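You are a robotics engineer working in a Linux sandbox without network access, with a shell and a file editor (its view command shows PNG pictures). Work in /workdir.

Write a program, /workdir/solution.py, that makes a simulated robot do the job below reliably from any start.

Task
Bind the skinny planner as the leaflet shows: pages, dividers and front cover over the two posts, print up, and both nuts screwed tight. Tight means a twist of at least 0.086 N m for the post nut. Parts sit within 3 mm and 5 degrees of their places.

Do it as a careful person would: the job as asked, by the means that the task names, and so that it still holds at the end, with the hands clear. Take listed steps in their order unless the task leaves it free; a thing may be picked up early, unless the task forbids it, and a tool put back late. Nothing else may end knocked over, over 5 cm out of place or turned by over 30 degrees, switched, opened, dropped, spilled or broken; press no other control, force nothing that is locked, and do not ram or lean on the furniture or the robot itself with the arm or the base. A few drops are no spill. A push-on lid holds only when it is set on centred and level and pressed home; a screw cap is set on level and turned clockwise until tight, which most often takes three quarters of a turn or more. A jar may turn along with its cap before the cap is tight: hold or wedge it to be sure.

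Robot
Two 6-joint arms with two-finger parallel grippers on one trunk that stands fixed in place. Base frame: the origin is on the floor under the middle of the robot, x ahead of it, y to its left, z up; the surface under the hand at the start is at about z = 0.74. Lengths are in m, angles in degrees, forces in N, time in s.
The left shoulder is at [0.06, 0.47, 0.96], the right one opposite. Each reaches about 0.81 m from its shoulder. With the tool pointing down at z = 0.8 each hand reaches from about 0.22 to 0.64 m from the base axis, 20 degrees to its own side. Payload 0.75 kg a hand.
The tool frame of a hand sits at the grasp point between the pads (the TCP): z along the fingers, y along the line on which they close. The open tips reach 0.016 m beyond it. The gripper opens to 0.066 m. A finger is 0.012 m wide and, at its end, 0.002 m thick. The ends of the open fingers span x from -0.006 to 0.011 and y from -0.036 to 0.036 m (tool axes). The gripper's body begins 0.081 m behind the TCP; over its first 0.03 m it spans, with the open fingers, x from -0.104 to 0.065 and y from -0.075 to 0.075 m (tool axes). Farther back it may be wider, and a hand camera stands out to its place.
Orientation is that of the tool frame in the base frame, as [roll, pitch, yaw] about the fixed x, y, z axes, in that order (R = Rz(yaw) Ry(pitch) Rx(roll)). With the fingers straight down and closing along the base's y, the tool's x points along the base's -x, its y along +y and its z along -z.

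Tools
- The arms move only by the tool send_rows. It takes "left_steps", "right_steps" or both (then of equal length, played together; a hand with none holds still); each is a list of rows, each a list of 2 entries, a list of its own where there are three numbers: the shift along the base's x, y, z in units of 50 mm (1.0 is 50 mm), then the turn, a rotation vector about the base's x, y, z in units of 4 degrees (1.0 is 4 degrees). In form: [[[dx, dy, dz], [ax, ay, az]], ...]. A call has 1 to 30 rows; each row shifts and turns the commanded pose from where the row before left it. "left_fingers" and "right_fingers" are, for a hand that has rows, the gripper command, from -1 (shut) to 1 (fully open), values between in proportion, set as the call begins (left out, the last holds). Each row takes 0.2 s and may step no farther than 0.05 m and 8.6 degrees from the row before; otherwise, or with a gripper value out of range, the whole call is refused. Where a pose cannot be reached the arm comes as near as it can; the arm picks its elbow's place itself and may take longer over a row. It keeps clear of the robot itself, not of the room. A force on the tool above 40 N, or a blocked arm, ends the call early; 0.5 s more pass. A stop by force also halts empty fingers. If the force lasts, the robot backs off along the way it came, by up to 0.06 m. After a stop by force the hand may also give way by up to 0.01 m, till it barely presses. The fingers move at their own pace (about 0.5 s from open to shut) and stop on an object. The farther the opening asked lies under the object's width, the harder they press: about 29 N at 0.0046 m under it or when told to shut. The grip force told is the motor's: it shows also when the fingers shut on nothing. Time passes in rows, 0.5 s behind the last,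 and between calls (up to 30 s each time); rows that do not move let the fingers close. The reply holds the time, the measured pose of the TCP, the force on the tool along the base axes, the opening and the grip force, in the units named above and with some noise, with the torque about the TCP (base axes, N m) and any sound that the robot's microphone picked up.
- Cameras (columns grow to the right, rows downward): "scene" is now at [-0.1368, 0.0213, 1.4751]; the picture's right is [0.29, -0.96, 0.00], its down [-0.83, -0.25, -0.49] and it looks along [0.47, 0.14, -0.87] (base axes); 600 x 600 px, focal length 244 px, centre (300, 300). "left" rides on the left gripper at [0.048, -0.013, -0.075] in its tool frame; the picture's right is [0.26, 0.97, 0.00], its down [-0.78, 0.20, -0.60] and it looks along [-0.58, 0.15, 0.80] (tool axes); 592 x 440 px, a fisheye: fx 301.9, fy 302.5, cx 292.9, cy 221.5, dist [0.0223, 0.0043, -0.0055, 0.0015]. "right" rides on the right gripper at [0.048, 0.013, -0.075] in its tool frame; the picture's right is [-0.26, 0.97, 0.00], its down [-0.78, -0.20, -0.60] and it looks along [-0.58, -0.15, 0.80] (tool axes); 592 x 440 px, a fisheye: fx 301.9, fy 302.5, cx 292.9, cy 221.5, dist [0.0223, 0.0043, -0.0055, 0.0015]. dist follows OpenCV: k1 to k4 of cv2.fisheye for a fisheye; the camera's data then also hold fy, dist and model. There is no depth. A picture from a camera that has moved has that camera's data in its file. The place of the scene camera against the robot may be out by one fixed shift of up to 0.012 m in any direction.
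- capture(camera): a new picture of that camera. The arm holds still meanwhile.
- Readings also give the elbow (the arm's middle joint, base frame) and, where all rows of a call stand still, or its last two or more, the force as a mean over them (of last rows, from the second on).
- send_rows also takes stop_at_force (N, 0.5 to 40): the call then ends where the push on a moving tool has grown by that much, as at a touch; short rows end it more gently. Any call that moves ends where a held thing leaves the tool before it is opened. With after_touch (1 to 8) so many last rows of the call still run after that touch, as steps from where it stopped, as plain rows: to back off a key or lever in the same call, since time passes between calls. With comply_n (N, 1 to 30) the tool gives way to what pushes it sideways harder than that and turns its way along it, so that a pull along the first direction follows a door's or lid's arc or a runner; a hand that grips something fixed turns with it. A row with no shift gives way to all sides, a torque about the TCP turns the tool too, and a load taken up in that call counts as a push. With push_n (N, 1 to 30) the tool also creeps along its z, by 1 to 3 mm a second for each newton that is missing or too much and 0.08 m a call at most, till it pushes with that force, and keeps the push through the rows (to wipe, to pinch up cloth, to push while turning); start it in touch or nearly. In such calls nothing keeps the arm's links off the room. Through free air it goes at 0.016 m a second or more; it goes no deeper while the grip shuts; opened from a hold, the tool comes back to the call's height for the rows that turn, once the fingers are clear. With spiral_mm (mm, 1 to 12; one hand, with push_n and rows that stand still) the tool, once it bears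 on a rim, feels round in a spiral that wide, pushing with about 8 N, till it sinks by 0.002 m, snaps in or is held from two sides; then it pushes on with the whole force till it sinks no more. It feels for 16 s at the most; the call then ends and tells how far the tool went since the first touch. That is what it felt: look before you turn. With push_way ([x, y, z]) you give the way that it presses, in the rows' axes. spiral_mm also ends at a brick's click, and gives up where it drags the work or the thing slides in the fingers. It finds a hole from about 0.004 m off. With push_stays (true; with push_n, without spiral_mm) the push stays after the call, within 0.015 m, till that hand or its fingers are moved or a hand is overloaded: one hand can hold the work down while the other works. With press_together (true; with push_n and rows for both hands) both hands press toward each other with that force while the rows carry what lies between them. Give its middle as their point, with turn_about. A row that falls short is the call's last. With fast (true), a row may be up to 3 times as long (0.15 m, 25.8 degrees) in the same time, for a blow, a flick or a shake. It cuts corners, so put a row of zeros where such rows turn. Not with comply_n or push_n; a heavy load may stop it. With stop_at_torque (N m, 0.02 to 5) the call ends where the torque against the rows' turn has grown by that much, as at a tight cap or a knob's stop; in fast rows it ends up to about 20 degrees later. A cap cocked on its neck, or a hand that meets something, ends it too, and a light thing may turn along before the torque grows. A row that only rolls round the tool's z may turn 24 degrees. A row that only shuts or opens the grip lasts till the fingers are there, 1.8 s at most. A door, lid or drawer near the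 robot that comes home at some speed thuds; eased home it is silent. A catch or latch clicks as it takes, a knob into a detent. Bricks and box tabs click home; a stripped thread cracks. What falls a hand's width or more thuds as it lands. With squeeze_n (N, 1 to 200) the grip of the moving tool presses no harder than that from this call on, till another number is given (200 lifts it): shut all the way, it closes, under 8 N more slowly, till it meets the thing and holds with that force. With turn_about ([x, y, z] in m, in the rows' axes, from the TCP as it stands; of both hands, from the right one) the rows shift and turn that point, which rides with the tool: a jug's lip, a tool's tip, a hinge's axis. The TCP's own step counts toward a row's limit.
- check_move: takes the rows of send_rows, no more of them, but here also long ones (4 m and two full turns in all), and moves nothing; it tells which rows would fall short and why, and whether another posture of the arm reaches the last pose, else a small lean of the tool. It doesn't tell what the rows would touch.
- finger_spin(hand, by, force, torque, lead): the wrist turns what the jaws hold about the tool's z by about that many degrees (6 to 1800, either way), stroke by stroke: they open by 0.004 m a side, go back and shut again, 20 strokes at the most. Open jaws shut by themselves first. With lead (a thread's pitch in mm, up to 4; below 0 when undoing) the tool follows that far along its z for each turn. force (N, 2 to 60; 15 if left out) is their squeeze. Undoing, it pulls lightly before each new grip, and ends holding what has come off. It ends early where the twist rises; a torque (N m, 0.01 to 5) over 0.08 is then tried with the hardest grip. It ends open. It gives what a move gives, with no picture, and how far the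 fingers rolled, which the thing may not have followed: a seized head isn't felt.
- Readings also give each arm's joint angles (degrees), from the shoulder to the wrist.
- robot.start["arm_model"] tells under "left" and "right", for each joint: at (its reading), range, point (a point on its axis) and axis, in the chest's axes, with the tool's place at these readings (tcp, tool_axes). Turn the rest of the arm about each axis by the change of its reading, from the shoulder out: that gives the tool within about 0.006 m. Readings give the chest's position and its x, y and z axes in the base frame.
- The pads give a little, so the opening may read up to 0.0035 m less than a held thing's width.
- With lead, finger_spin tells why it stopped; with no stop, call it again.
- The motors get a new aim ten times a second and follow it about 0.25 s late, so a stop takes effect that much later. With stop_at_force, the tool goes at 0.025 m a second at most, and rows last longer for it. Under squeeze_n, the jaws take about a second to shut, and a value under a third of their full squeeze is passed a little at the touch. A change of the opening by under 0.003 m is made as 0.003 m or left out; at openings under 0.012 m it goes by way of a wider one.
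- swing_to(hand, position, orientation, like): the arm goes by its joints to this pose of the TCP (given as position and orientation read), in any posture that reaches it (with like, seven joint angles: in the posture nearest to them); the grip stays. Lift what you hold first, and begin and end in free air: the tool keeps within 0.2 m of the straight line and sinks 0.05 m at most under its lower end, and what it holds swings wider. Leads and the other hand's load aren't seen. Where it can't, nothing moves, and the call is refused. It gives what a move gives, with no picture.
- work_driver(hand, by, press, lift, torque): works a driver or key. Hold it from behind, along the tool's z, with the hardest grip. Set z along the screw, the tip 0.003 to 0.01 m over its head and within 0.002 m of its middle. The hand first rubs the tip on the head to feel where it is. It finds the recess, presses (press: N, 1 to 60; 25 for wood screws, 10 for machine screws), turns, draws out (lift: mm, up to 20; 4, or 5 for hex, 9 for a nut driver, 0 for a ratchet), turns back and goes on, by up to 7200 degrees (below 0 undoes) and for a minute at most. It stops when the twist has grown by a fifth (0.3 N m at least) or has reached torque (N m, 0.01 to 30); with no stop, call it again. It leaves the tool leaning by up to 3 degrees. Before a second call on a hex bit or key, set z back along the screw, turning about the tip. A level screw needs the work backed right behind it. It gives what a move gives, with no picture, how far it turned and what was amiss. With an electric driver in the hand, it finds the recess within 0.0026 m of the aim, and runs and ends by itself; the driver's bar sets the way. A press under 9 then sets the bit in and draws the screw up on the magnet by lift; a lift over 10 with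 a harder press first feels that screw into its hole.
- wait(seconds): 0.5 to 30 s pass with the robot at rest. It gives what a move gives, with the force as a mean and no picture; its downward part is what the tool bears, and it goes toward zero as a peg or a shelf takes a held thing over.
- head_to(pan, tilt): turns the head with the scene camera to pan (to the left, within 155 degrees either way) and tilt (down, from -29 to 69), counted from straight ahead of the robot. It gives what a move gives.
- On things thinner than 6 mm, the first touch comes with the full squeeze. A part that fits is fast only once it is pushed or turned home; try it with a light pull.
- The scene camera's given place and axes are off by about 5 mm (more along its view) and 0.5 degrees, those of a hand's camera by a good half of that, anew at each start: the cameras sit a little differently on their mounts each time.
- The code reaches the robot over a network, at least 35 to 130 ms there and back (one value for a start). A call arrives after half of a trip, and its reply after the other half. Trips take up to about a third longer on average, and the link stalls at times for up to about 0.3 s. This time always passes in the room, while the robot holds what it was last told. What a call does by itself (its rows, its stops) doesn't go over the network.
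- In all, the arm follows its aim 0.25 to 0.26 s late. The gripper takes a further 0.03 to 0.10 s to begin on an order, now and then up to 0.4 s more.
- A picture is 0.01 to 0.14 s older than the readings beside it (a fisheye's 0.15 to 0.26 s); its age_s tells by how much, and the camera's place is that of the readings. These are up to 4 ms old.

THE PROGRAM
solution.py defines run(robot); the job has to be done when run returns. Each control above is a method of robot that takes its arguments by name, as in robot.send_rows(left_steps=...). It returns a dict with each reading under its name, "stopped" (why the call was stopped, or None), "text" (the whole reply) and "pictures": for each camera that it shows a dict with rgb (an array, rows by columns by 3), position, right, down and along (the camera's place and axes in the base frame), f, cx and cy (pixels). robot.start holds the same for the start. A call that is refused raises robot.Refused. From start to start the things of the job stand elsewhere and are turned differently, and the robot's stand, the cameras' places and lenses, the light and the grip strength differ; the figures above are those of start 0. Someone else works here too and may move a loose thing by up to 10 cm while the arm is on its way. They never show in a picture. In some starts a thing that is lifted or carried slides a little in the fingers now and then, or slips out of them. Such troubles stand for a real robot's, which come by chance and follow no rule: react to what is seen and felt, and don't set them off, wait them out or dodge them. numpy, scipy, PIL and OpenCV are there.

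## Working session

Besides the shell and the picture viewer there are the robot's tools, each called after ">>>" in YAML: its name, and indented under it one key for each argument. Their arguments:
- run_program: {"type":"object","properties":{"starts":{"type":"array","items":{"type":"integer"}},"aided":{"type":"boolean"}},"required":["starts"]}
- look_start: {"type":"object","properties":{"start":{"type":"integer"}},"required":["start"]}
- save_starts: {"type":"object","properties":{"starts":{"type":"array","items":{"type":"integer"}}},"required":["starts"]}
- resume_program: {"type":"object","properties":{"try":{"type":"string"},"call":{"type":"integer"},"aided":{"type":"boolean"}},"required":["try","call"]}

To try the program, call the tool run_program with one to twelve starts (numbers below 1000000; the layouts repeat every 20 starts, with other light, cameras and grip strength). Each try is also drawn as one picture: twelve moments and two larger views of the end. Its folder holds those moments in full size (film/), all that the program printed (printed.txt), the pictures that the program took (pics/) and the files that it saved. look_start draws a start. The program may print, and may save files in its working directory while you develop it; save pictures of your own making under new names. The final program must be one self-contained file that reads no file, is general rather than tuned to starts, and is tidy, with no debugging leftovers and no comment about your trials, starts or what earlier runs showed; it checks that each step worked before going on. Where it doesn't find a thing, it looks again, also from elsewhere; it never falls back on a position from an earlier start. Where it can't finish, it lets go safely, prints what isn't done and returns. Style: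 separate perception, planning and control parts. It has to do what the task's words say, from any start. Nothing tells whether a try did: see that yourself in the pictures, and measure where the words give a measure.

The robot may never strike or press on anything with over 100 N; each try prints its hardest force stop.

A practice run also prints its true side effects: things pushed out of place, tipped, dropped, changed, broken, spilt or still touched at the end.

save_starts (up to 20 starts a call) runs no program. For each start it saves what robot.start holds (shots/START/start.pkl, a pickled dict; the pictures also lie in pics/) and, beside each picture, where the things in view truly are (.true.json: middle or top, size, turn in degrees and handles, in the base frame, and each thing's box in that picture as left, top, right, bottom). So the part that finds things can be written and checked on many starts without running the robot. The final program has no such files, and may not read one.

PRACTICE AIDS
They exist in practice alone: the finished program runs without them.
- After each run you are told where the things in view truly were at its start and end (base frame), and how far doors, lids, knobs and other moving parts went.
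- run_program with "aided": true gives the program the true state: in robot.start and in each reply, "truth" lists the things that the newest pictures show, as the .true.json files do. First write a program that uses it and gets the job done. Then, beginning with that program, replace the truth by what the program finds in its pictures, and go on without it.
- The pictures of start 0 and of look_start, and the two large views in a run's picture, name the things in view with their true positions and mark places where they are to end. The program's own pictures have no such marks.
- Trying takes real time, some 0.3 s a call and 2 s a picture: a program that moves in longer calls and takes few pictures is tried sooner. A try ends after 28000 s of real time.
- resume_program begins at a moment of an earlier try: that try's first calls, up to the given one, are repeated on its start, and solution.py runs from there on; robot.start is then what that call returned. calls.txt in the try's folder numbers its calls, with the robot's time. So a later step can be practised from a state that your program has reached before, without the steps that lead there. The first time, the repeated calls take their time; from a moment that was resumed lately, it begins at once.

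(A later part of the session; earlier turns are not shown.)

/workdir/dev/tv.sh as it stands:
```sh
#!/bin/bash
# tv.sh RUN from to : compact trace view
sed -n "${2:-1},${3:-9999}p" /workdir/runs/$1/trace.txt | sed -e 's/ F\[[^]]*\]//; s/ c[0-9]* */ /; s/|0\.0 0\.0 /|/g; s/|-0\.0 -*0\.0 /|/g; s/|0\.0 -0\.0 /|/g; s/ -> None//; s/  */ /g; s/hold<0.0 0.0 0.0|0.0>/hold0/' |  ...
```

```bash
cd /workdir && for s in 200 202 203; do echo "=== $s"; n=$(grep -n "> fit_nut" runs/018_start$s/trace.txt | head -1 | cut -d: -f1); dev/tv.sh 018_start$s $n 9999 150 | grep -E "fit_nut|screw_down|take_hold|turn_nut|TRUE|PRINT|NOTE|set_nut|wedge_planner|slide_planner|sight_nut_on" | sed -e 's/tool//; s/= take_hold_of_nut/hold/; s/= turn_nut/turn/' | head -90; done
```

```text
=== 200
 740.3 p131 > fit_nut 0
 740.3 p131 > wedge_planner 0
 743.7 p133 > slide_planner [8]
 770.9 p135 TRUE backcove(360,343,757|170,t0) notepage(359,343,745|170,t0) tealtab(353,344,749|170,t0) weekpage(359,343,753|170,t0) orantab(355,345,75
 770.9 p135 = slide_planner -> <365.1 344.6 767.0|170.7> 
 804.2 p136 > set_nut 0
 809.4 p137 TRUE postnut(366,352,799|135,t2)
 825.4 p137 = set_nut -> T<396.6 318.3 789.9|106.5> 
 825.4 p137 > screw_down T<396.6 318.3 789.9|106.5> 6
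 826.9 p137 hold 10 T<397.7 317.4 789.8|0.1 0.1 106.6> w13.8 
 831.5 p137 turn 4.712 0.3927 0.06 -> [4.719, False] Tz 0.15 
 836.4 p138 TRUE backcove(357,344,757|169,t0) notepage(356,344,745|169,t0) weekpage(356,344,753|169,t0) orantab(352,346,757|169,t0) montpage(356,345,7
 838.0 p138 hold 6 T<397.8 319.6 787.0|0.1 -0.1 106.5> w13.8 
 844.2 p138 turn 4.712 0.3927 0.06 -> [4.717, False] Tz 0.14 
 849.5 p139 TRUE backcove(357,346,757|168,t0) notepage(358,346,745|168,t0) tealtab(352,347,749|168,t0) weekpage(358,346,753|168,t0) montpage(358,347,7
 851.1 p139 hold 6 T<398.5 319.6 787.2|-0.1 -0.0 106.6> w13.8 
 856.1 p139 turn 4.712 0.3927 0.06 -> [4.712, False] Tz 0.16 
 861.1 p140 TRUE backcove(359,344,757|166,t0) notepage(359,343,745|167,t0) tealtab(354,345,749|167,t0) orantab(354,346,757|166,t0) strifron(360,344,76
 862.7 p140 hold 6 T<397.9 318.7 787.7|-0.1 -0.1 106.2> w13.8 
 868.9 p140 turn 4.712 0.3927 0.06 -> [4.705, False] Tz 0.16 
 873.5 p141 TRUE backcove(358,346,757|167,t0) strifron(358,347,765|167,t0) postnut(389,320,774|138,t0)
 875.1 p141 hold 6 T<396.0 318.6 787.6|0.1 -0.1 106.2> w13.8 
 881.3 p141 turn 4.712 0.3927 0.06 -> [4.715, False] Tz 0.16 
 885.8 p142 TRUE backcove(357,345,757|166,t0) tealtab(351,345,749|166,t0) montpage(357,345,761|165,t0) postnut(387,318,774|229,t0)
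 887.6 p142 hold 6 T<397.5 318.2 787.1|-0.1 -0.0 106.3> w13.8 
 892.6 p142 turn 4.712 0.3927 0.06 -> [4.71, False] Tz 0.20 
 897.2 p143 TRUE backcove(357,345,757|166,t0) postnut(388,319,773|-37,t0)
 898.9 p143 hold 6 T<395.3 319.7 786.1|0.3 -0.3 106.5> w13.8 
 902.3 p143 turn 4.712 0.3927 0.06 -> [4.71, False] Tz 0.20 
 906.8 p144 TRUE backcove(358,345,757|166,t0) postnut(389,318,772|55,t0)
 908.4 p144 hold 6 T<397.0 317.8 786.8|-0.1 -0.0 106.2> w13.6 
 915.0 p144 turn 1.571 0.08727 0.09 -> [1.599, False] Tz 0.15 
 918.2 p145 TRUE backcove(359,345,757|166,t0) tealtab(354,346,749|167,t0) postnut(389,319,772|-34,t0)
 919.8 p145 hold 6 T<395.4 318.6 787.5|106.2> w13.8 
 928.0 p145 turn 1.571 0.08727 0.09 -> [1.603, False] Tz 0.12 
 931.5 p146 TRUE backcove(358,344,757|165,t0) weekpage(359,344,753|165,t0) strifron(359,344,765|164,t0) postnut(388,317,772|235,t0)
 933.4 p146 hold 6 T<397.3 318.7 788.2|-0.1 0.1 105.9> w13.8 
 940.7 p146 turn 1.571 0.08727 0.09 -> [1.587, False] Tz 0.16 
 944.3 p147 TRUE backcove(359,343,757|164,t0) notepage(360,343,745|164,t0) tealtab(354,344,749|164,t0) montpage(361,344,761|164,t0) postnut(389,315,77
 945.9 p147 hold 6 T<396.7 318.2 787.8|-0.1 0.2 105.9> w13.6 
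 949.2 p147 turn 1.571 0.08727 0.09 -> [0.5345, True] Tz -0.15 
 951.7 p148 TRUE backcove(360,342,757|166,t0) notepage(360,341,745|167,t0) tealtab(354,343,749|167,t0) strifron(361,342,765|166,t0) postnut(390,315,77
 953.4 p148 hold 6 T<396.8 319.0 787.8|-0.2 -0.2 107.3> w13.6 
 954.9 p148 turn 1.571 0.08727 0.09 -> [0.1983, True] Tz -0.16 
 957.2 p149 TRUE backcove(362,342,757|163,t0) notepage(363,342,745|164,t0) tealtab(357,344,749|164,t0) weekpage(363,342,753|164,t0) orantab(358,345,75
 957.2 p149 = screw_down -> True 
 964.3 p153 = sight_nut_on_post <398.9 314.8 776.8|106.0> -> <397.7 314.0 774.8|106.0> 
 964.3 p153 > fit_nut 1
 964.3 p153 > wedge_planner 1
 967.5 p155 > slide_planner [8]
 995.1 p157 TRUE backcove(356,348,757|-9,t0) notepage(356,348,745|-9,t0) tealtab(361,347,749|-9,t0) weekpage(355,348,753|-9,t0) orantab(361,347,757|-1
 995.1 p157 = slide_planner -> <363.9 346.1 767.0|-9.3> 
1024.4 p159 > set_nut 1
1030.2 p160 TRUE postnut(369,379,823|-44,t3)
1030.2 p161 TRUE postnut(324,372,772|-57,t0) postnut(369,379,823|-44,t3)
1046.5 p162 TRUE backcove(353,349,757|-8,t0) notepage(353,349,745|-8,t0) tealtab(358,348,749|-8,t0) weekpage(352,349,753|-8,t0) orantab(358,347,757|-9
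1083.0 p162 = set_nut -> T<395.8 360.5 788.6|112.8> 
1083.0 p162 > screw_down T<395.8 360.5 788.6|112.8> 6
1084.5 p162 hold 10 T<396.7 361.6 787.9|0.0 -0.2 112.5> w13.8 
1090.7 p162 turn 4.712 0.3927 0.06 -> [4.677, False] Tz 0.12 
1095.2 p163 TRUE backcove(350,350,757|-10,t0) notepage(349,351,745|-9,t0) tealtab(355,350,749|-9,t0) weekpage(349,350,753|-10,t0) orantab(354,349,757|
1096.9 p163 hold 6 T<398.2 361.6 786.6|-0.2 0.0 112.5> w13.4 
1103.4 p163 turn 4.712 0.3927 0.06 -> [4.669, False] Tz 0.16 
1108.0 p164 TRUE backcove(349,349,757|-11,t0) postnut(388,361,775|133,t0)
1109.6 p164 hold 6 T<396.9 361.5 787.2|-0.1 -0.1 112.5> w13.8 
1113.3 p164 turn 4.712 0.3927 0.06 -> [4.676, False] Tz 0.22 
1117.9 p165 TRUE backcove(349,349,757|-11,t0) postnut(388,361,775|222,t0)
1119.5 p165 hold 6 T<396.4 361.1 786.4|0.0 -0.1 112.1> w13.8 
1124.5 p165 turn 4.712 0.3927 0.06 -> [4.662, False] Tz 0.20 
1129.0 p166 TRUE backcove(349,349,757|-11,t0) postnut(387,361,774|-48,t0)
1130.6 p166 hold 6 T<396.7 361.2 787.3|-0.2 0.0 112.0> w13.6 
1135.6 p166 turn 4.712 0.3927 0.06 -> [4.672, False] Tz 0.11 
1140.1 p167 TRUE backcove(349,349,757|-11,t0) postnut(388,361,773|41,t0)
1141.9 p167 hold 6 T<396.5 359.9 787.1|-0.2 0.1 112.1> w13.6 
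1146.9 p167 turn 4.712 0.3927 0.06 -> [4.672, False] Tz 0.13 
1151.5 p168 TRUE backcove(347,349,757|-11,t0) notepage(347,349,745|-11,t0) tealtab(352,348,749|-11,t0) weekpage(346,349,753|-11,t0) montpage(346,349,7
1153.3 p168 hold 6 T<395.7 360.7 786.4|-0.3 0.1 112.1> w13.6 
1159.5 p168 turn 4.712 0.3927 0.06 -> [4.678, False] Tz 0.10 
1163.8 p169 TRUE backcove(348,349,757|-11,t0) postnut(387,360,772|219,t0)
1165.4 p169 hold 6 T<395.7 360.2 787.1|-0.1 0.0 111.9> w13.6 
1174.4 p169 turn 1.571 0.08727 0.09 -> [1.581, False] Tz 0.18 
1177.5 p170 TRUE backcove(347,349,757|-11,t0) orantab(351,347,757|-12,t0) postnut(386,360,772|128,t0)
1179.2 p170 hold 6 T<395.7 360.8 787.5|-0.3 -0.1 112.2> w13.6 
1186.9 p170 turn 1.571 0.08727 0.09 -> [1.599, False] Tz 0.10 
1190.1 p171 TRUE backcove(346,348,757|-12,t0) postnut(385,359,772|37,t0)
1191.7 p171 hold 6 T<395.2 359.9 787.1|-0.2 0.1 111.7> w13.4 
1200.7 p171 turn 1.571 0.08727 0.09 -> [1.585, False] Tz 0.18 
1204.2 p172 TRUE backcove(346,349,757|-11,t0) postnut(385,361,772|-54,t0)
1205.8 p172 hold 6 T<395.0 361.3 786.9|-0.1 0.0 111.8> w13.4 
1209.3 p172 turn 1.571 0.08727 0.09 -> [0.4909, True] Tz -0.09 
=== 202
 659.0 p132 > fit_nut 0
 659.0 p132 > wedge_planner 0
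 667.2 p133 > slide_planner [8]
 690.3 p136 TRUE backcove(370,317,757|174,t0) notepage(369,316,745|174,t0) tealtab(366,318,749|173,t0) weekpage(371,318,753|174,t0) orantab(364,319,75
 690.3 p137 = slide_planner -> <365.1 315.7 767.0|173.4> 
 711.4 p139 > set_nut 0
 716.1 p140 TRUE postnut(382,332,798|245,t1)
 752.6 p141 = set_nut -> T<397.1 289.5 791.1|103.2> 
 752.6 p141 > screw_down T<397.1 289.5 791.1|103.2> 6
 754.1 p141 hold 10 T<396.8 290.2 789.7|0.3 -0.4 102.9> w13.4 
 758.7 p141 turn 4.712 0.3927 0.06 -> [4.692, False] Tz 0.04 
 763.0 p142 TRUE backcove(369,320,757|172,t0) notepage(368,319,745|172,t0) tealtab(365,321,749|172,t0) weekpage(370,321,753|172,t0) montpage(369,321,7
 764.6 p142 ! take_hold_of_nut Setback the fingers didn't close on the nut on its post
 764.6 p142 ! screw_down Setback the fingers didn't close on the nut on its post
 764.6 p142 ! fit_nut Setback the fingers didn't close on the nut on its post
 764.6 p142 PRINT Setback: the fingers didn't close on the nut on its post.
 768.9 p142 > fit_nut 0
 770.5 p143 TRUE backcove(369,325,757|177,t0) notepage(368,325,745|176,t0) tealtab(364,325,749|176,t0) weekpage(369,325,753|176,t0) orantab(364,325,75
 770.5 p144 = sight_nut_on_post <398.0 299.3 776.6|104.3> -> <397.5 299.7 786.3|104.3> 
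 778.9 p144 > screw_down T<397.5 299.7 796.3|104.3> 13.93
 781.1 p144 NOTE send_rows stopped in row 5 (left hand): the held thing left the ; the commanded pose is now the measured one
 781.1 p144 ! take_hold_of_nut Setback the fingers didn't close on the nut on its post
 781.1 p144 ! screw_down Setback the fingers didn't close on the nut on its post
 781.1 p144 ! fit_nut Setback the fingers didn't close on the nut on its post
 781.1 p144 PRINT Setback: the fingers didn't close on the nut on its post.
 785.0 p144 > fit_nut 0
 786.6 p145 TRUE backcove(378,327,757|181,t0) notepage(378,327,745|181,t0) tealtab(372,327,749|181,t0) weekpage(378,327,753|181,t0) orantab(372,327,75
 786.6 p146 = sight_nut_on_post <408.2 304.1 776.7|105.6> -> <408.3 304.0 783.9|105.6> 
 801.4 p146 > screw_down T<408.3 304.0 793.9|105.6> 10.36
 802.9 p146 hold 10 T<406.8 303.7 793.3|0.2 -0.2 105.1> w13.4 
 807.5 p146 turn 4.712 0.3927 0.06 -> [4.673, False] Tz 0.20 
 812.0 p147 TRUE backcove(378,328,757|180,t0) postnut(413,309,775|63,t0)
 813.6 p147 hold 6 T<409.7 306.5 786.9|-0.2 -0.1 105.3> w13.7 
 818.1 p147 turn 4.712 0.3927 0.06 -> [4.672, False] Tz 0.23 
 822.7 p148 TRUE backcove(378,329,757|180,t0) postnut(414,311,775|154,t0)
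 824.3 p148 hold 6 T<409.5 304.8 786.1|0.1 -0.2 105.4> w13.4 
 830.4 p148 turn 4.712 0.3927 0.06 -> [4.674, False] Tz 0.17 
 835.0 p149 TRUE backcove(375,327,757|179,t0) notepage(375,326,745|179,t0) tealtab(369,327,749|179,t0) weekpage(375,326,753|179,t0) orantab(369,327,75
 836.6 p149 hold 6 T<407.7 304.2 785.7|0.1 -0.1 105.2> w13.7 
 842.7 p149 turn 4.712 0.3927 0.06 -> [4.672, False] Tz 0.16 
 847.2 p150 TRUE backcove(376,328,757|181,t0) notepage(377,328,745|181,t0) weekpage(377,328,753|181,t0) montpage(377,328,761|181,t0) strifron(377,328,
 849.0 p150 hold 6 T<408.0 304.0 786.5|0.1 -0.1 105.4> w13.4 
 855.2 p150 turn 4.712 0.3927 0.06 -> [4.673, False] Tz 0.22 
 859.7 p151 TRUE backcove(374,326,757|181,t0) notepage(374,326,745|180,t0) weekpage(374,326,753|180,t0) montpage(374,326,761|180,t0) strifron(374,326,
 861.3 p151 hold 6 T<407.8 303.7 786.9|-0.1 0.1 105.2> w13.7 
 867.1 p151 turn 4.712 0.3927 0.06 -> [4.677, False] Tz 0.17 
 871.6 p152 TRUE backcove(375,328,757|180,t0) notepage(376,328,745|180,t0) weekpage(376,328,753|180,t0) montpage(376,328,761|180,t0) strifron(376,328,
 873.4 p152 hold 6 T<408.3 303.8 786.6|-0.1 0.1 105.4> w13.4 
 879.2 p152 turn 4.712 0.3927 0.06 -> [4.68, False] Tz 0.16 
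 883.7 p153 TRUE backcove(375,326,757|180,t0) postnut(411,308,772|247,t0)
 885.5 p153 hold 6 T<407.4 303.7 787.8|0.1 -0.0 105.4> w13.7 
 886.4 p153 turn 4.712 0.3927 0.06 -> [0.1565, True] Tz -0.03 
 888.8 p154 TRUE backcove(374,315,757|197,t0) notepage(375,315,745|197,t0) tealtab(370,314,749|197,t0) weekpage(375,315,753|197,t0) orantab(370,314,75
 890.4 p154 hold 6 T<408.3 305.2 787.7|-0.3 -0.3 106.7> w13.9 
 896.7 p154 turn 1.571 0.08727 0.09 -> [1.473, True] Tz -0.21 
 899.6 p155 TRUE backcove(377,328,757|177,t0) notepage(378,328,745|177,t0) tealtab(372,328,749|177,t0) weekpage(378,328,753|177,t0) orantab(372,328,75
 901.2 p155 hold 6 T<409.2 305.4 787.4|-0.3 -1.2 106.7> w13.9 
 903.8 p155 turn 1.571 0.08727 0.09 -> [0.3392, True] Tz -0.20 
 906.1 p156 TRUE backcove(381,326,757|176,t0) notepage(382,326,745|176,t0) tealtab(376,326,749|176,t0) weekpage(382,326,753|176,t0) orantab(376,327,75
 906.1 p156 = screw_down -> True 
 911.6 p157 = sight_nut_on_post <410.3 300.2 776.6|105.2> 
 911.6 p157 ! fit_nut Setback the nut doesn't sit tight on its post
 911.6 p157 PRINT Setback: the nut doesn't sit tight on its post.
 911.6 p157 > fit_nut 0
 913.1 p159 = sight_nut_on_post <410.3 300.2 776.7|105.2> -> <409.6 299.9 783.7|105.2> 
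 924.7 p159 > screw_down T<409.6 299.9 793.7|105.2> 10
 926.3 p159 ! take_hold_of_nut Setback the fingers didn't close on the nut on its post
 926.3 p159 ! screw_down Setback the fingers didn't close on the nut on its post
 926.3 p159 ! fit_nut Setback the fingers didn't close on the nut on its post
 926.3 p159 PRINT Setback: the fingers didn't close on the nut on its post.
 930.6 p159 > fit_nut 0
 932.2 p160 TRUE backcove(387,327,757|177,t0) notepage(388,327,745|177,t0) tealtab(383,327,749|177,t0) weekpage(388,327,753|177,t0) orantab(383,327,75
 932.2 p161 = sight_nut_on_post <417.0 301.9 776.7|105.9> -> <416.3 302.2 774.7|105.9> 
 932.2 p161 > wedge_planner 0
 935.5 p163 > slide_planner [8]
 955.9 p166 TRUE backcove(367,321,757|174,t0) notepage(368,320,745|174,t0) tealtab(362,321,749|174,t0) weekpage(368,320,753|174,t0) orantab(362,321,75
 955.9 p167 = slide_planner -> <365.2 317.5 767.0|173.5> 
 961.3 p169 = sight_nut_on_post <395.8 293.9 776.7|103.4> 
 996.5 p173 > set_nut 0
1001.9 p174 TRUE postnut(381,330,823|-51,t2)
1001.9 p175 TRUE postnut(401,299,772|227,t0) postnut(381,330,823|-51,t2)
1028.2 p176 TRUE postnut(400,299,772|227,t0) postnut(382,331,831|-51,t1)
1067.3 p177 TRUE postnut(399,299,772|227,t0) postnut(381,333,815|-52,t1)
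1067.3 p178 TRUE postnut(399,299,772|227,t0) postnut(381,333,815|-52,t1)
1093.7 p179 TRUE postnut(399,299,772|227,t0) postnut(380,334,829|-52,t0)
1093.7 p180 TRUE postnut(399,299,772|227,t0) postnut(380,334,829|-52,t0)
1114.9 p181 TRUE postnut(398,299,772|226,t0) postnut(381,334,814|-52,t0)
1114.9 p182 TRUE postnut(398,299,772|226,t0) postnut(381,334,814|-52,t0)
1123.2 p182 ! set_nut Setback the nut didn't go onto its post
1123.2 p182 ! fit_nut Setback the nut didn't go onto its post
=== 203
 406.7 p70 > fit_nut 0
 406.7 p70 > wedge_planner 0
 410.3 p72 > slide_planner [[0.9643, <327.4 87.3 767.0|0.7>], [1.464, <347.2 90.3 767.0|0.7>], [1.964, <367.0 93.4 767.0|0.7>], [2.464, <386.7 96.4 76
 431.6 p74 TRUE backcove(323,86,757|1,t0) notepage(324,86,745|0,t0) tealtab(328,86,749|0,t0) weekpage(324,85,753|0,t0) orantab(330,85,757|0,t0) montpa
 431.6 p75 = slide_planner -> <327.4 87.3 767.0|0.7> 
 449.0 p76 > set_nut 0
 453.6 p77 TRUE postnut(309,121,799|-37,t2) postnut(291,-93,751|188,t0)
 453.6 p78 TRUE postnut(309,121,799|-37,t2) postnut(291,-93,751|188,t0)
 472.7 p78 = set_nut -> T<291.0 108.1 789.0|76.0> 
 472.7 p78 > screw_down T<291.0 108.1 789.0|76.0> 6
 474.3 p78 hold 10 T<291.0 108.0 789.3|0.3 -0.3 75.8> w13.7 
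 480.1 p78 turn 4.712 0.3927 0.06 -> [4.704, False] Tz 0.12 
 484.9 p79 TRUE backcove(323,86,757|0,t0) postnut(287,104,776|56,t0) postnut(291,-93,751|188,t0)
 486.6 p79 hold 6 T<290.7 107.6 788.7|-0.2 -0.1 75.6> w13.7 
 491.6 p79 turn 4.712 0.3927 0.06 -> [4.705, False] Tz 0.07 
 496.0 p80 TRUE backcove(323,86,757|0,t0) postnut(287,104,775|148,t0) postnut(291,-93,751|188,t0)
 497.7 p80 hold 6 T<291.2 107.6 788.6|-0.1 0.1 75.7> w13.7 
 502.4 p80 turn 4.712 0.3927 0.06 -> [4.702, False] Tz 0.11 
 507.0 p81 TRUE backcove(323,86,757|0,t0) postnut(287,104,775|239,t0) postnut(291,-93,751|188,t0)
 508.7 p81 hold 6 T<290.9 107.5 788.2|-0.1 -0.0 75.6> w13.7 
 514.5 p81 turn 4.712 0.3927 0.06 -> [4.702, False] Tz 0.09 
 519.1 p82 TRUE backcove(323,86,757|0,t0) postnut(287,104,774|-30,t0) postnut(291,-93,751|188,t0)
 520.8 p82 hold 6 T<291.3 108.0 787.8|0.1 -0.0 75.8> w13.7 
 526.7 p82 turn 4.712 0.3927 0.06 -> [4.701, False] Tz 0.07 
 531.4 p83 TRUE backcove(324,85,757|0,t0) postnut(288,104,774|61,t0) postnut(291,-93,751|188,t0)
 533.1 p83 hold 6 T<290.8 107.3 787.6|-0.0 0.2 76.0> w13.7 
 538.5 p83 turn 4.712 0.3927 0.06 -> [4.705, False] Tz 0.06 
 543.1 p84 TRUE backcove(323,85,757|0,t0) postnut(287,104,773|151,t0) postnut(291,-93,751|188,t0)
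 545.0 p84 hold 6 T<291.4 107.5 787.3|-0.1 -0.0 75.8> w13.7 
 550.9 p84 turn 4.712 0.3927 0.06 -> [4.703, False] Tz 0.06 
 555.3 p85 TRUE backcove(323,85,757|0,t0) postnut(287,104,772|241,t0) postnut(291,-93,751|188,t0)
 557.2 p85 hold 6 T<291.2 107.3 787.2|-0.1 0.1 75.9> w13.7 
 564.2 p85 turn 1.571 0.08727 0.09 -> [1.552, False] Tz 0.18 
 567.2 p86 TRUE backcove(323,85,757|0,t0) postnut(288,104,772|153,t0) postnut(291,-93,751|188,t0)
 569.0 p86 hold 6 T<291.0 107.3 787.0|-0.1 0.1 75.8> w13.7 
 576.8 p86 turn 1.571 0.08727 0.09 -> [1.567, False] Tz 0.09 
 580.0 p87 TRUE backcove(324,86,757|0,t0) postnut(288,104,772|64,t0) postnut(291,-93,751|188,t0)
 581.9 p87 hold 6 T<290.9 107.4 786.9|-0.0 0.2 75.7> w13.7 
 589.4 p87 turn 1.571 0.08727 0.09 -> [1.545, False] Tz 0.18 
 592.4 p88 TRUE backcove(322,86,757|0,t0) postnut(287,105,772|-25,t0) postnut(291,-93,751|188,t0)
 594.1 p88 hold 6 T<290.5 107.0 786.8|0.1 0.3 75.7> w13.7 
 596.8 p88 turn 1.571 0.08727 0.09 -> [0.3873, True] Tz -0.05 
 599.4 p89 TRUE backcove(322,85,757|-4,t0) notepage(323,85,745|-4,t0) tealtab(328,84,749|-5,t0) weekpage(322,84,753|-4,t0) orantab(327,84,757|-4,t0) m
 601.3 p89 hold 6 T<292.3 108.6 786.7|-0.3 -0.3 76.4> w13.8 
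 607.1 p89 turn 1.571 0.08727 0.09 -> [1.141, True] Tz -0.18 
 610.0 p90 TRUE backcove(322,85,757|-6,t0) postnut(288,107,772|-62,t0) postnut(291,-93,751|188,t0)
 611.7 p90 hold 6 T<292.1 109.8 787.9|-0.3 -1.2 76.6> w13.7 
 617.0 p90 turn 1.571 0.08727 0.09 -> [1.132, True] Tz -0.15 
 620.0 p91 TRUE backcove(324,84,757|-5,t0) orantab(330,83,757|-5,t0) strifron(324,83,765|-5,t0) postnut(290,106,772|-64,t0) postnut(291,-93,751|188,t0
 621.7 p91 hold 6 T<292.0 109.0 787.9|-0.5 -1.1 76.7> w13.7 
 627.4 p91 turn 1.571 0.08727 0.09 -> [1.237, True] Tz -0.14 
 630.4 p92 TRUE backcove(325,84,757|-3,t0) notepage(326,84,745|-3,t0) tealtab(331,84,749|-4,t0) weekpage(325,84,753|-3,t0) montpage(325,83,761|-3,t0) 
 632.1 p92 hold 6 T<292.0 109.9 787.6|-0.3 -1.2 77.0> w13.7 
 639.9 p92 turn 1.571 0.08727 0.09 -> [1.606, False] Tz 0.13 
 642.9 p93 TRUE backcove(322,83,757|-4,t0) notepage(323,83,745|-4,t0) tealtab(328,82,749|-4,t0) weekpage(322,82,753|-4,t0) orantab(327,82,757|-4,t0) m
 644.6 p93 hold 6 T<292.4 108.6 787.6|-0.3 -0.7 77.2> w13.7 
 646.5 p93 turn 1.571 0.08727 0.09 -> [0.2212, True] Tz -0.08 
 648.7 p94 TRUE backcove(322,83,757|-2,t0) postnut(287,103,772|-63,t0) postnut(291,-93,751|188,t0)
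 650.4 p94 hold 6 T<291.7 108.5 786.8|-0.0 -0.2 76.1> w13.7 
 652.3 p94 turn 1.571 0.08727 0.09 -> [0.2452, True] Tz -0.09 
 654.5 p95 TRUE backcove(322,83,757|-3,t0) postnut(287,103,772|-65,t0) postnut(291,-93,751|188,t0)
 654.5 p95 = screw_down -> True 
 660.0 p96 TRUE postnut(287,103,772|-65,t0) postnut(291,-93,751|188,t0)
 660.0 p97 TRUE postnut(287,103,772|-65,t0) postnut(291,-93,751|188,t0)
 660.0 p97 = sight_nut_on_post <290.2 106.5 777.3|75.8> 
 660.0 p97 ! fit_nut Setback the nut doesn't sit tight on its post
 660.0 p97 PRINT Setback: the nut doesn't sit tight on its post.
 660.0 p97 > fit_nut 0
 661.8 p98 TRUE postnut(287,103,772|-65,t0) postnut(291,-93,751|188,t0)
 661.8 p98 = sight_nut_on_post <290.1 106.2 777.2|75.8> -> <290.9 106.7 778.7|75.8> 
 673.0 p98 > screw_down T<290.9 106.7 788.7|75.8> 2.143
 674.6 p98 hold 10 T<290.7 107.6 788.8|0.1 -0.3 75.6> w13.7 
 676.0 p98 NOTE send_rows stopped in row 3 (left hand): the held thing left the ; the commanded pose is now the measured one
 676.0 p98 ! turn_nut Setback the turning of the nut was cut short (stopped in row 3 (left hand): the held thing left the ; the commanded pose is 
 676.0 p98 ! screw_down Setback the turning of the nut was cut short (stopped in row 3 (left hand): the held thing left the ; the commanded pose i
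 676.0 p98 ! fit_nut Setback the turning of the nut was cut short (stopped in row 3 (left hand): the held thing left the ; the commanded pose is n
 676.0 p98 PRINT Setback: the turning of the nut was cut short (stopped in row 3 (left hand): the held thing left the ; the commanded pose is now 
 680.4 p98 > fit_nut 0
 683.9 p99 TRUE backcove(355,125,757|40,t0) notepage(356,125,745|40,t0) tealtab(360,129,749|39,t0) weekpage(355,124,753|40,t0) orantab(360,128,757|40,
 686.5 p100 TRUE postnut(316,116,772|-24,t0) postnut(291,-93,751|188,t0)
 686.5 p100 = sight_nut_on_post <319.5 118.7 777.1|79.9> 
 686.5 p100 > wedge_planner 0
 693.7 p101 TRUE postnut(316,116,772|-24,t0) postnut(291,-93,751|188,t0)
 693.7 p101 > slide_planner [[0.9643, <327.6 87.3 767.0|0.6>], [1.464, <347.4 90.3 767.0|0.6>], [1.964, <367.2 93.3 767.0|0.6>], [2.464, <386.9 96.2 7
 699.2 p102 TRUE postnut(316,116,772|-24,t0) postnut(291,-93,751|188,t0)
 717.3 p103 TRUE backcove(322,86,757|0,t0) notepage(323,87,745|0,t0) tealtab(328,87,749|0,t0) weekpage(322,86,753|0,t0) orantab(328,86,757|0,t0) montp
 717.3 p103 = slide_planner -> <327.6 87.3 767.0|0.6> 
 731.2 p104 TRUE postnut(286,105,772|-63,t0) postnut(291,-93,751|188,t0)
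 731.2 p105 TRUE postnut(286,105,772|-63,t0) postnut(291,-93,751|188,t0)
 743.1 p106 TRUE postnut(286,105,772|-63,t0) postnut(288,-16,801|188,t0)
```

```bash
cd /workdir && ls runs/018_start209 runs/018_start209/film | head -40; cat runs/018_start209/printed.txt | tail -20; cat src/e_sight.py
```

```text
runs/018_start209:
calls.txt
film
film.png
log.pkl
pics
printed.txt
solution.py
trace.txt

runs/018_start209/film:
00_0s.png
01_44s.png
02_74s.png
03_130s.png
04_190s.png
05_299s.png
06_411s.png
07_598s.png
08_708s.png
09_875s.png
10_1023s.png
11_1259s.png
Setback: the planner didn't get to where it was slid.
Setback: the nut isn't in the fingers as it was taken.
Setback: the fingers didn't close on the nut on its post.
Setback: the fingers didn't close on the nut on its post.
Setback: the turning of the nut was cut short (stopped in row 17 (left hand): the held thing left the tool; the commanded pose is now the measured one).
The planner is bound and both nuts are tight.
WORK_AREA = (0.12, 0.62, -0.45, 0.85)
FARTHEST_X = 0.56
SHEET_SPREAD = [5 * MM] * 3 + [2 * DEG] * 3
SHEET_REACHES = (12, 8, 5, 3, 2, 2)
SURE, PLAUSIBLE = 0.8, 0.55


def area_round(place, reach):
    x, y = place[:2, 3]
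    return x - reach, x + reach, y - reach, y + reach


def seen_at_height(picture, place, z):
    """The pose slid along its line of sight to the height z."""
    sight = (place - picture.pose)[:3, 3]
    return shift(*sight * (z - place[2, 3]) / sight[2]) @ place


def white_balance(picture):
    """The gains for red, green and blue that give the table its own hue in a view from afar."""
    image, shown = top_view(picture, TABLE_Z, WORK_AREA, 5 * MM)
    colours, table = image[shown], np.array(TABLE_COLOUR, float)
    for width in (0.5, 0.3, 0.15, 0.1, 0.1):
        distances = np.linalg.norm((contrast_features(colours) - contrast_features(table)) * [0.4, 1, 1], axis=1)
        table = np.average(colours, 0, np.exp(-0.5 * (distances / width) ** 2) + 1e-9)
    gains = TABLE_COLOUR / table
    return np.clip(gains / gains.mean(), 0.75, 1.3)


def has_colour(picture, part, place):
    """Whether both halves of a plain sheet are nearer its colour than another sheet's or the table's."""
    if part.colour == BLACK:
        return True
    rivals = [sheet.colour for sheet in LEAFLET_ORDER if sheet is not part]
    palette = contrast_features([part.colour, TABLE_COLOUR, *rivals])
    for y in (-17 * MM, 17 * MM):
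        pixels = picture.pixels_of(carry(place, [[(x, y, 0) for x in np.linspace(-50, 50, 21) * MM]]))
        colours = picture.sample(pixels)[picture.shows(pixels)]
        if len(colours) > 3:
            distances = np.linalg.norm((palette - contrast_features(np.median(colours, 0))) * [0.3, 1, 1], axis=1)
            if distances[0] > 1.3 * distances.min():
                return False
    return True


def both_ends(*places):
    return [place @ end for place, end in product(places, ENDS)]


def sheet_candidates(picture, part, z, area, pitch, count):
    """Likely level poses of a sheet, best first; each may be turned end for end."""
    yaws = np.arange(0, 360 if part.colour == BLACK else 180, 10) * DEG
    places = search(picture, part, z, area, pitch, yaws, 12)
    return [place for place in places if has_colour(picture, part, place)][:count]


def fit_leaning(picture, part, place, reaches):
    """Fits a sheet that looks as if it lay about there, but may lean and lie higher or lower."""
    leans = [tipped(x * DEG, y * DEG) for x, y in product((-34, -17, 0, 17, 34), (-12, 0, 12))]
    starts = [seen_at_height(picture, place, z) @ lean for lean, z in product(leans, (0.746, 0.758, 0.770, 0.782))]
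    for survivors in (6, 1):
        fits = [fit_edges(picture, part.edges, start, [6 * MM] * 3 + [8 * DEG] * 3, reaches) for start in starts]
        fits = sorted(fits, key=lambda fit: -fit.support)[:survivors]
        starts = both_ends(*[fit.place @ shift(x * MM) for fit in fits for x in (-8, 0, 8)])
    return fits[0]


def spot_sheets(picture, part, z, area, enough, may_lean=False):
    """Where a picture taken from afar shows the sheet, likeliest first."""
    spread, reaches = [8 * MM, 8 * MM, 5 * MM, 1 * DEG, 1 * DEG, 5 * DEG], (5, 3, 2, 2)
    candidates = sheet_candidates(picture, part, z, area, 3 * MM, 4)
    fits = [best_fit(picture, part.edges, both_ends(place), spread, reaches) for place in candidates]
    if may_lean and all(fit.support < SURE for fit in fits):
        fits += [fit_leaning(picture, part, place, reaches) for place in candidates[:2]]
    places = []
    for fit in sorted(fits, key=lambda fit: -fit.support):
        place = levelled(seen_at_height(picture, fit.place, z))
        if fit.support > enough and place[0, 3] < FARTHEST_X and all(apart(place, p) > 20 * MM for p in places):
            places.append(place)
    return places


def sight_sheet(picture, part, guess):
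    """Measures a sheet that lies near the guess in a close picture, level or leaning; or None."""
    def measured(place):
        return best_fit(picture, part.edges, both_ends(place), SHEET_SPREAD, SHEET_REACHES)

    def attempts():
        yield measured(guess)
        candidates = sheet_candidates(picture, part, guess[2, 3], area_round(guess, 0.17), 2.5 * MM, 3)
        yield from map(measured, candidates)
        yield from (fit_leaning(picture, part, place, SHEET_REACHES) for place in candidates[:2])

    fits = []
    for fit in attempts():
        if fit.support > PLAUSIBLE and has_colour(picture, part, fit.place):
            fits.append(fit)
            if fit.support > SURE:
                break
    return measured(max(fits, key=lambda fit: fit.support).place) if fits else None


def sight_level_sheet(picture, part, guess):
    """Measures a sheet that is known to lie level and at the height of the guess; or None."""
    spread = [5 * MM, 5 * MM, 0.7 * MM, 0.4 * DEG, 0.4 * DEG, 3 * DEG]
    fit = fit_edges(picture, part.edges, guess, spread, SHEET_REACHES)
    return fit if fit.support > PLAUSIBLE else None


def sight_held(picture, part, guess):
    """Measures a part in the fingers, where it may have slid since it was at the guess; or None."""
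    if part is NUT:
        slides = [shift(z=z * MM) for z in (-2, -4, -6)]
        spread, reaches, enough = [1 * MM, 1 * MM, 0.5 * MM, 1e-3, 1e-3, 1e-4], (6, 4, 3, 2, 2), 0.3
    else:
        slides = [shift(x * MM, 0, z * MM) @ tipped(0, lean * DEG)
                  for x in (-7, 0, 7) for z in (0, -6) for lean in (-7, 0, 7)]
        spread, reaches, enough = [3 * MM] * 3 + [3 * DEG] * 3, SHEET_REACHES, PLAUSIBLE
    fit = fit_edges(picture, part.edges, guess, spread, reaches)
    if fit.support < SURE:
        slid = best_fit(picture, part.edges, [guess @ slide for slide in slides], spread, reaches)
        fit = slid if slid.support > fit.support + 0.05 else fit
    return fit if fit.support > enough else None


def sight_posts(picture, top, posts):
    """Measures posts that stand in the holes of the top sheet; the fit is level with their ends."""
    eye = carry(inverse(top), picture.pose[:3, 3])
    edges = np.vstack([post_edges(post, eye) for post in posts])
    starts = [top @ shift(x * MM, y * MM) for x, y in ((0, 0), (0.6, 0), (-0.6, 0), (0, 0.6), (0, -0.6))]
    spread = [1 * MM, 1 * MM, 0.05 * MM, 1e-4, 1e-4, 1 * DEG if len(posts) > 1 else 1e-4]
    return best_fit(picture, edges, starts, spread, (3, 2, 2))


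def nut_candidates(picture, z, area, pitch, count, sides):
    """Level poses of spots that are yellower than what lies round them, best first.

    Of twelve sides, the given number with the least contrast count.
    """
    image, shown = top_view(picture, z, area, pitch)
    image = np.maximum(image, 0) + 10
    brass = np.log(image[..., 0] / image[..., 2])
    x, y = np.meshgrid(*[np.arange(-int(15 * MM / pitch), int(15 * MM / pitch) + 1) * pitch / MM] * 2)
    radius, sector = np.hypot(x, y), np.floor(np.arctan2(y, x) / (30 * DEG)) % 12
    contrasts = []
    for k in range(12):
        ring, outside = ((sector == k) & (low < radius) & (radius < high) for low, high in ((2.5, 6.5), (10, 15)))
        contrasts.append(under(brass, (ring / ring.sum() - outside / outside.sum()).astype(np.float32)))
    scores = np.sort(contrasts, 0)[:sides].mean(0) * cv2.erode(shown.astype(np.uint8), (radius < 5).astype(np.uint8))
    return [flat_pose(x, y, z, 0) for row, column, x, y in peaks(scores, area, pitch, 15 * MM, count)
            if scores[row, column] > 0.25]


def spot_nuts(picture, z, area):
    """Where a picture taken from afar shows nuts, likeliest first."""
    return [place for place in nut_candidates(picture, z, area, 1.2 * MM, 6, 2) if place[0, 3] < FARTHEST_X]


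def sight_nuts(picture, guess, reach):
    """Measures the upright nuts within `reach` of the guess in a close picture, nearest first."""
    edges, z = np.vstack([NUT.edges, NUT_BORE]), guess[2, 3]
    fits = [best_fit(picture, edges, [seen_at_height(picture, place, z + rise * MM) for rise in (0, -7, 7)],
                     [3 * MM] * 3 + [1e-3, 1e-3, 1e-4], (6, 4, 3, 2, 2))
            for place in nut_candidates(picture, z, area_round(guess, reach + 15 * MM), 0.6 * MM, 5, 6)]
    places = [flat_pose(*fit.place[:3, 3], yaw_of(guess)) for fit in fits if fit.support > PLAUSIBLE]
    return sorted(places, key=lambda place: apart(place, guess))


def sight_nut_on_post(picture, seat):
    """The pose of a nut on the post that goes through `seat`, at the height where it's seen; or None."""
    for place in sight_nuts(picture, seat, 5 * MM):
        places = [seen_at_height(picture, place, seat[2, 3] + rise) for rise in np.arange(-2, 10, 0.25) * MM]
        place = min(places, key=lambda place: apart(place, seat))
        if apart(place, seat) < 2.5 * MM:
            return place
    return None


def spot_tray(picture, guesses):
    """The pose of a tray that lies near one of the guesses; or None."""
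    spread = [5 * MM, 5 * MM, 1 * MM, 0.3 * DEG, 0.3 * DEG, 3 * DEG]
    fit = best_fit(picture, TRAY_EDGES, [at_height(guess, TRAY_RIM_Z) for guess in guesses], spread, (8, 5, 3, 2))
    return levelled(fit.place, TRAY_RIM_Z) if fit.support > PLAUSIBLE else None
```

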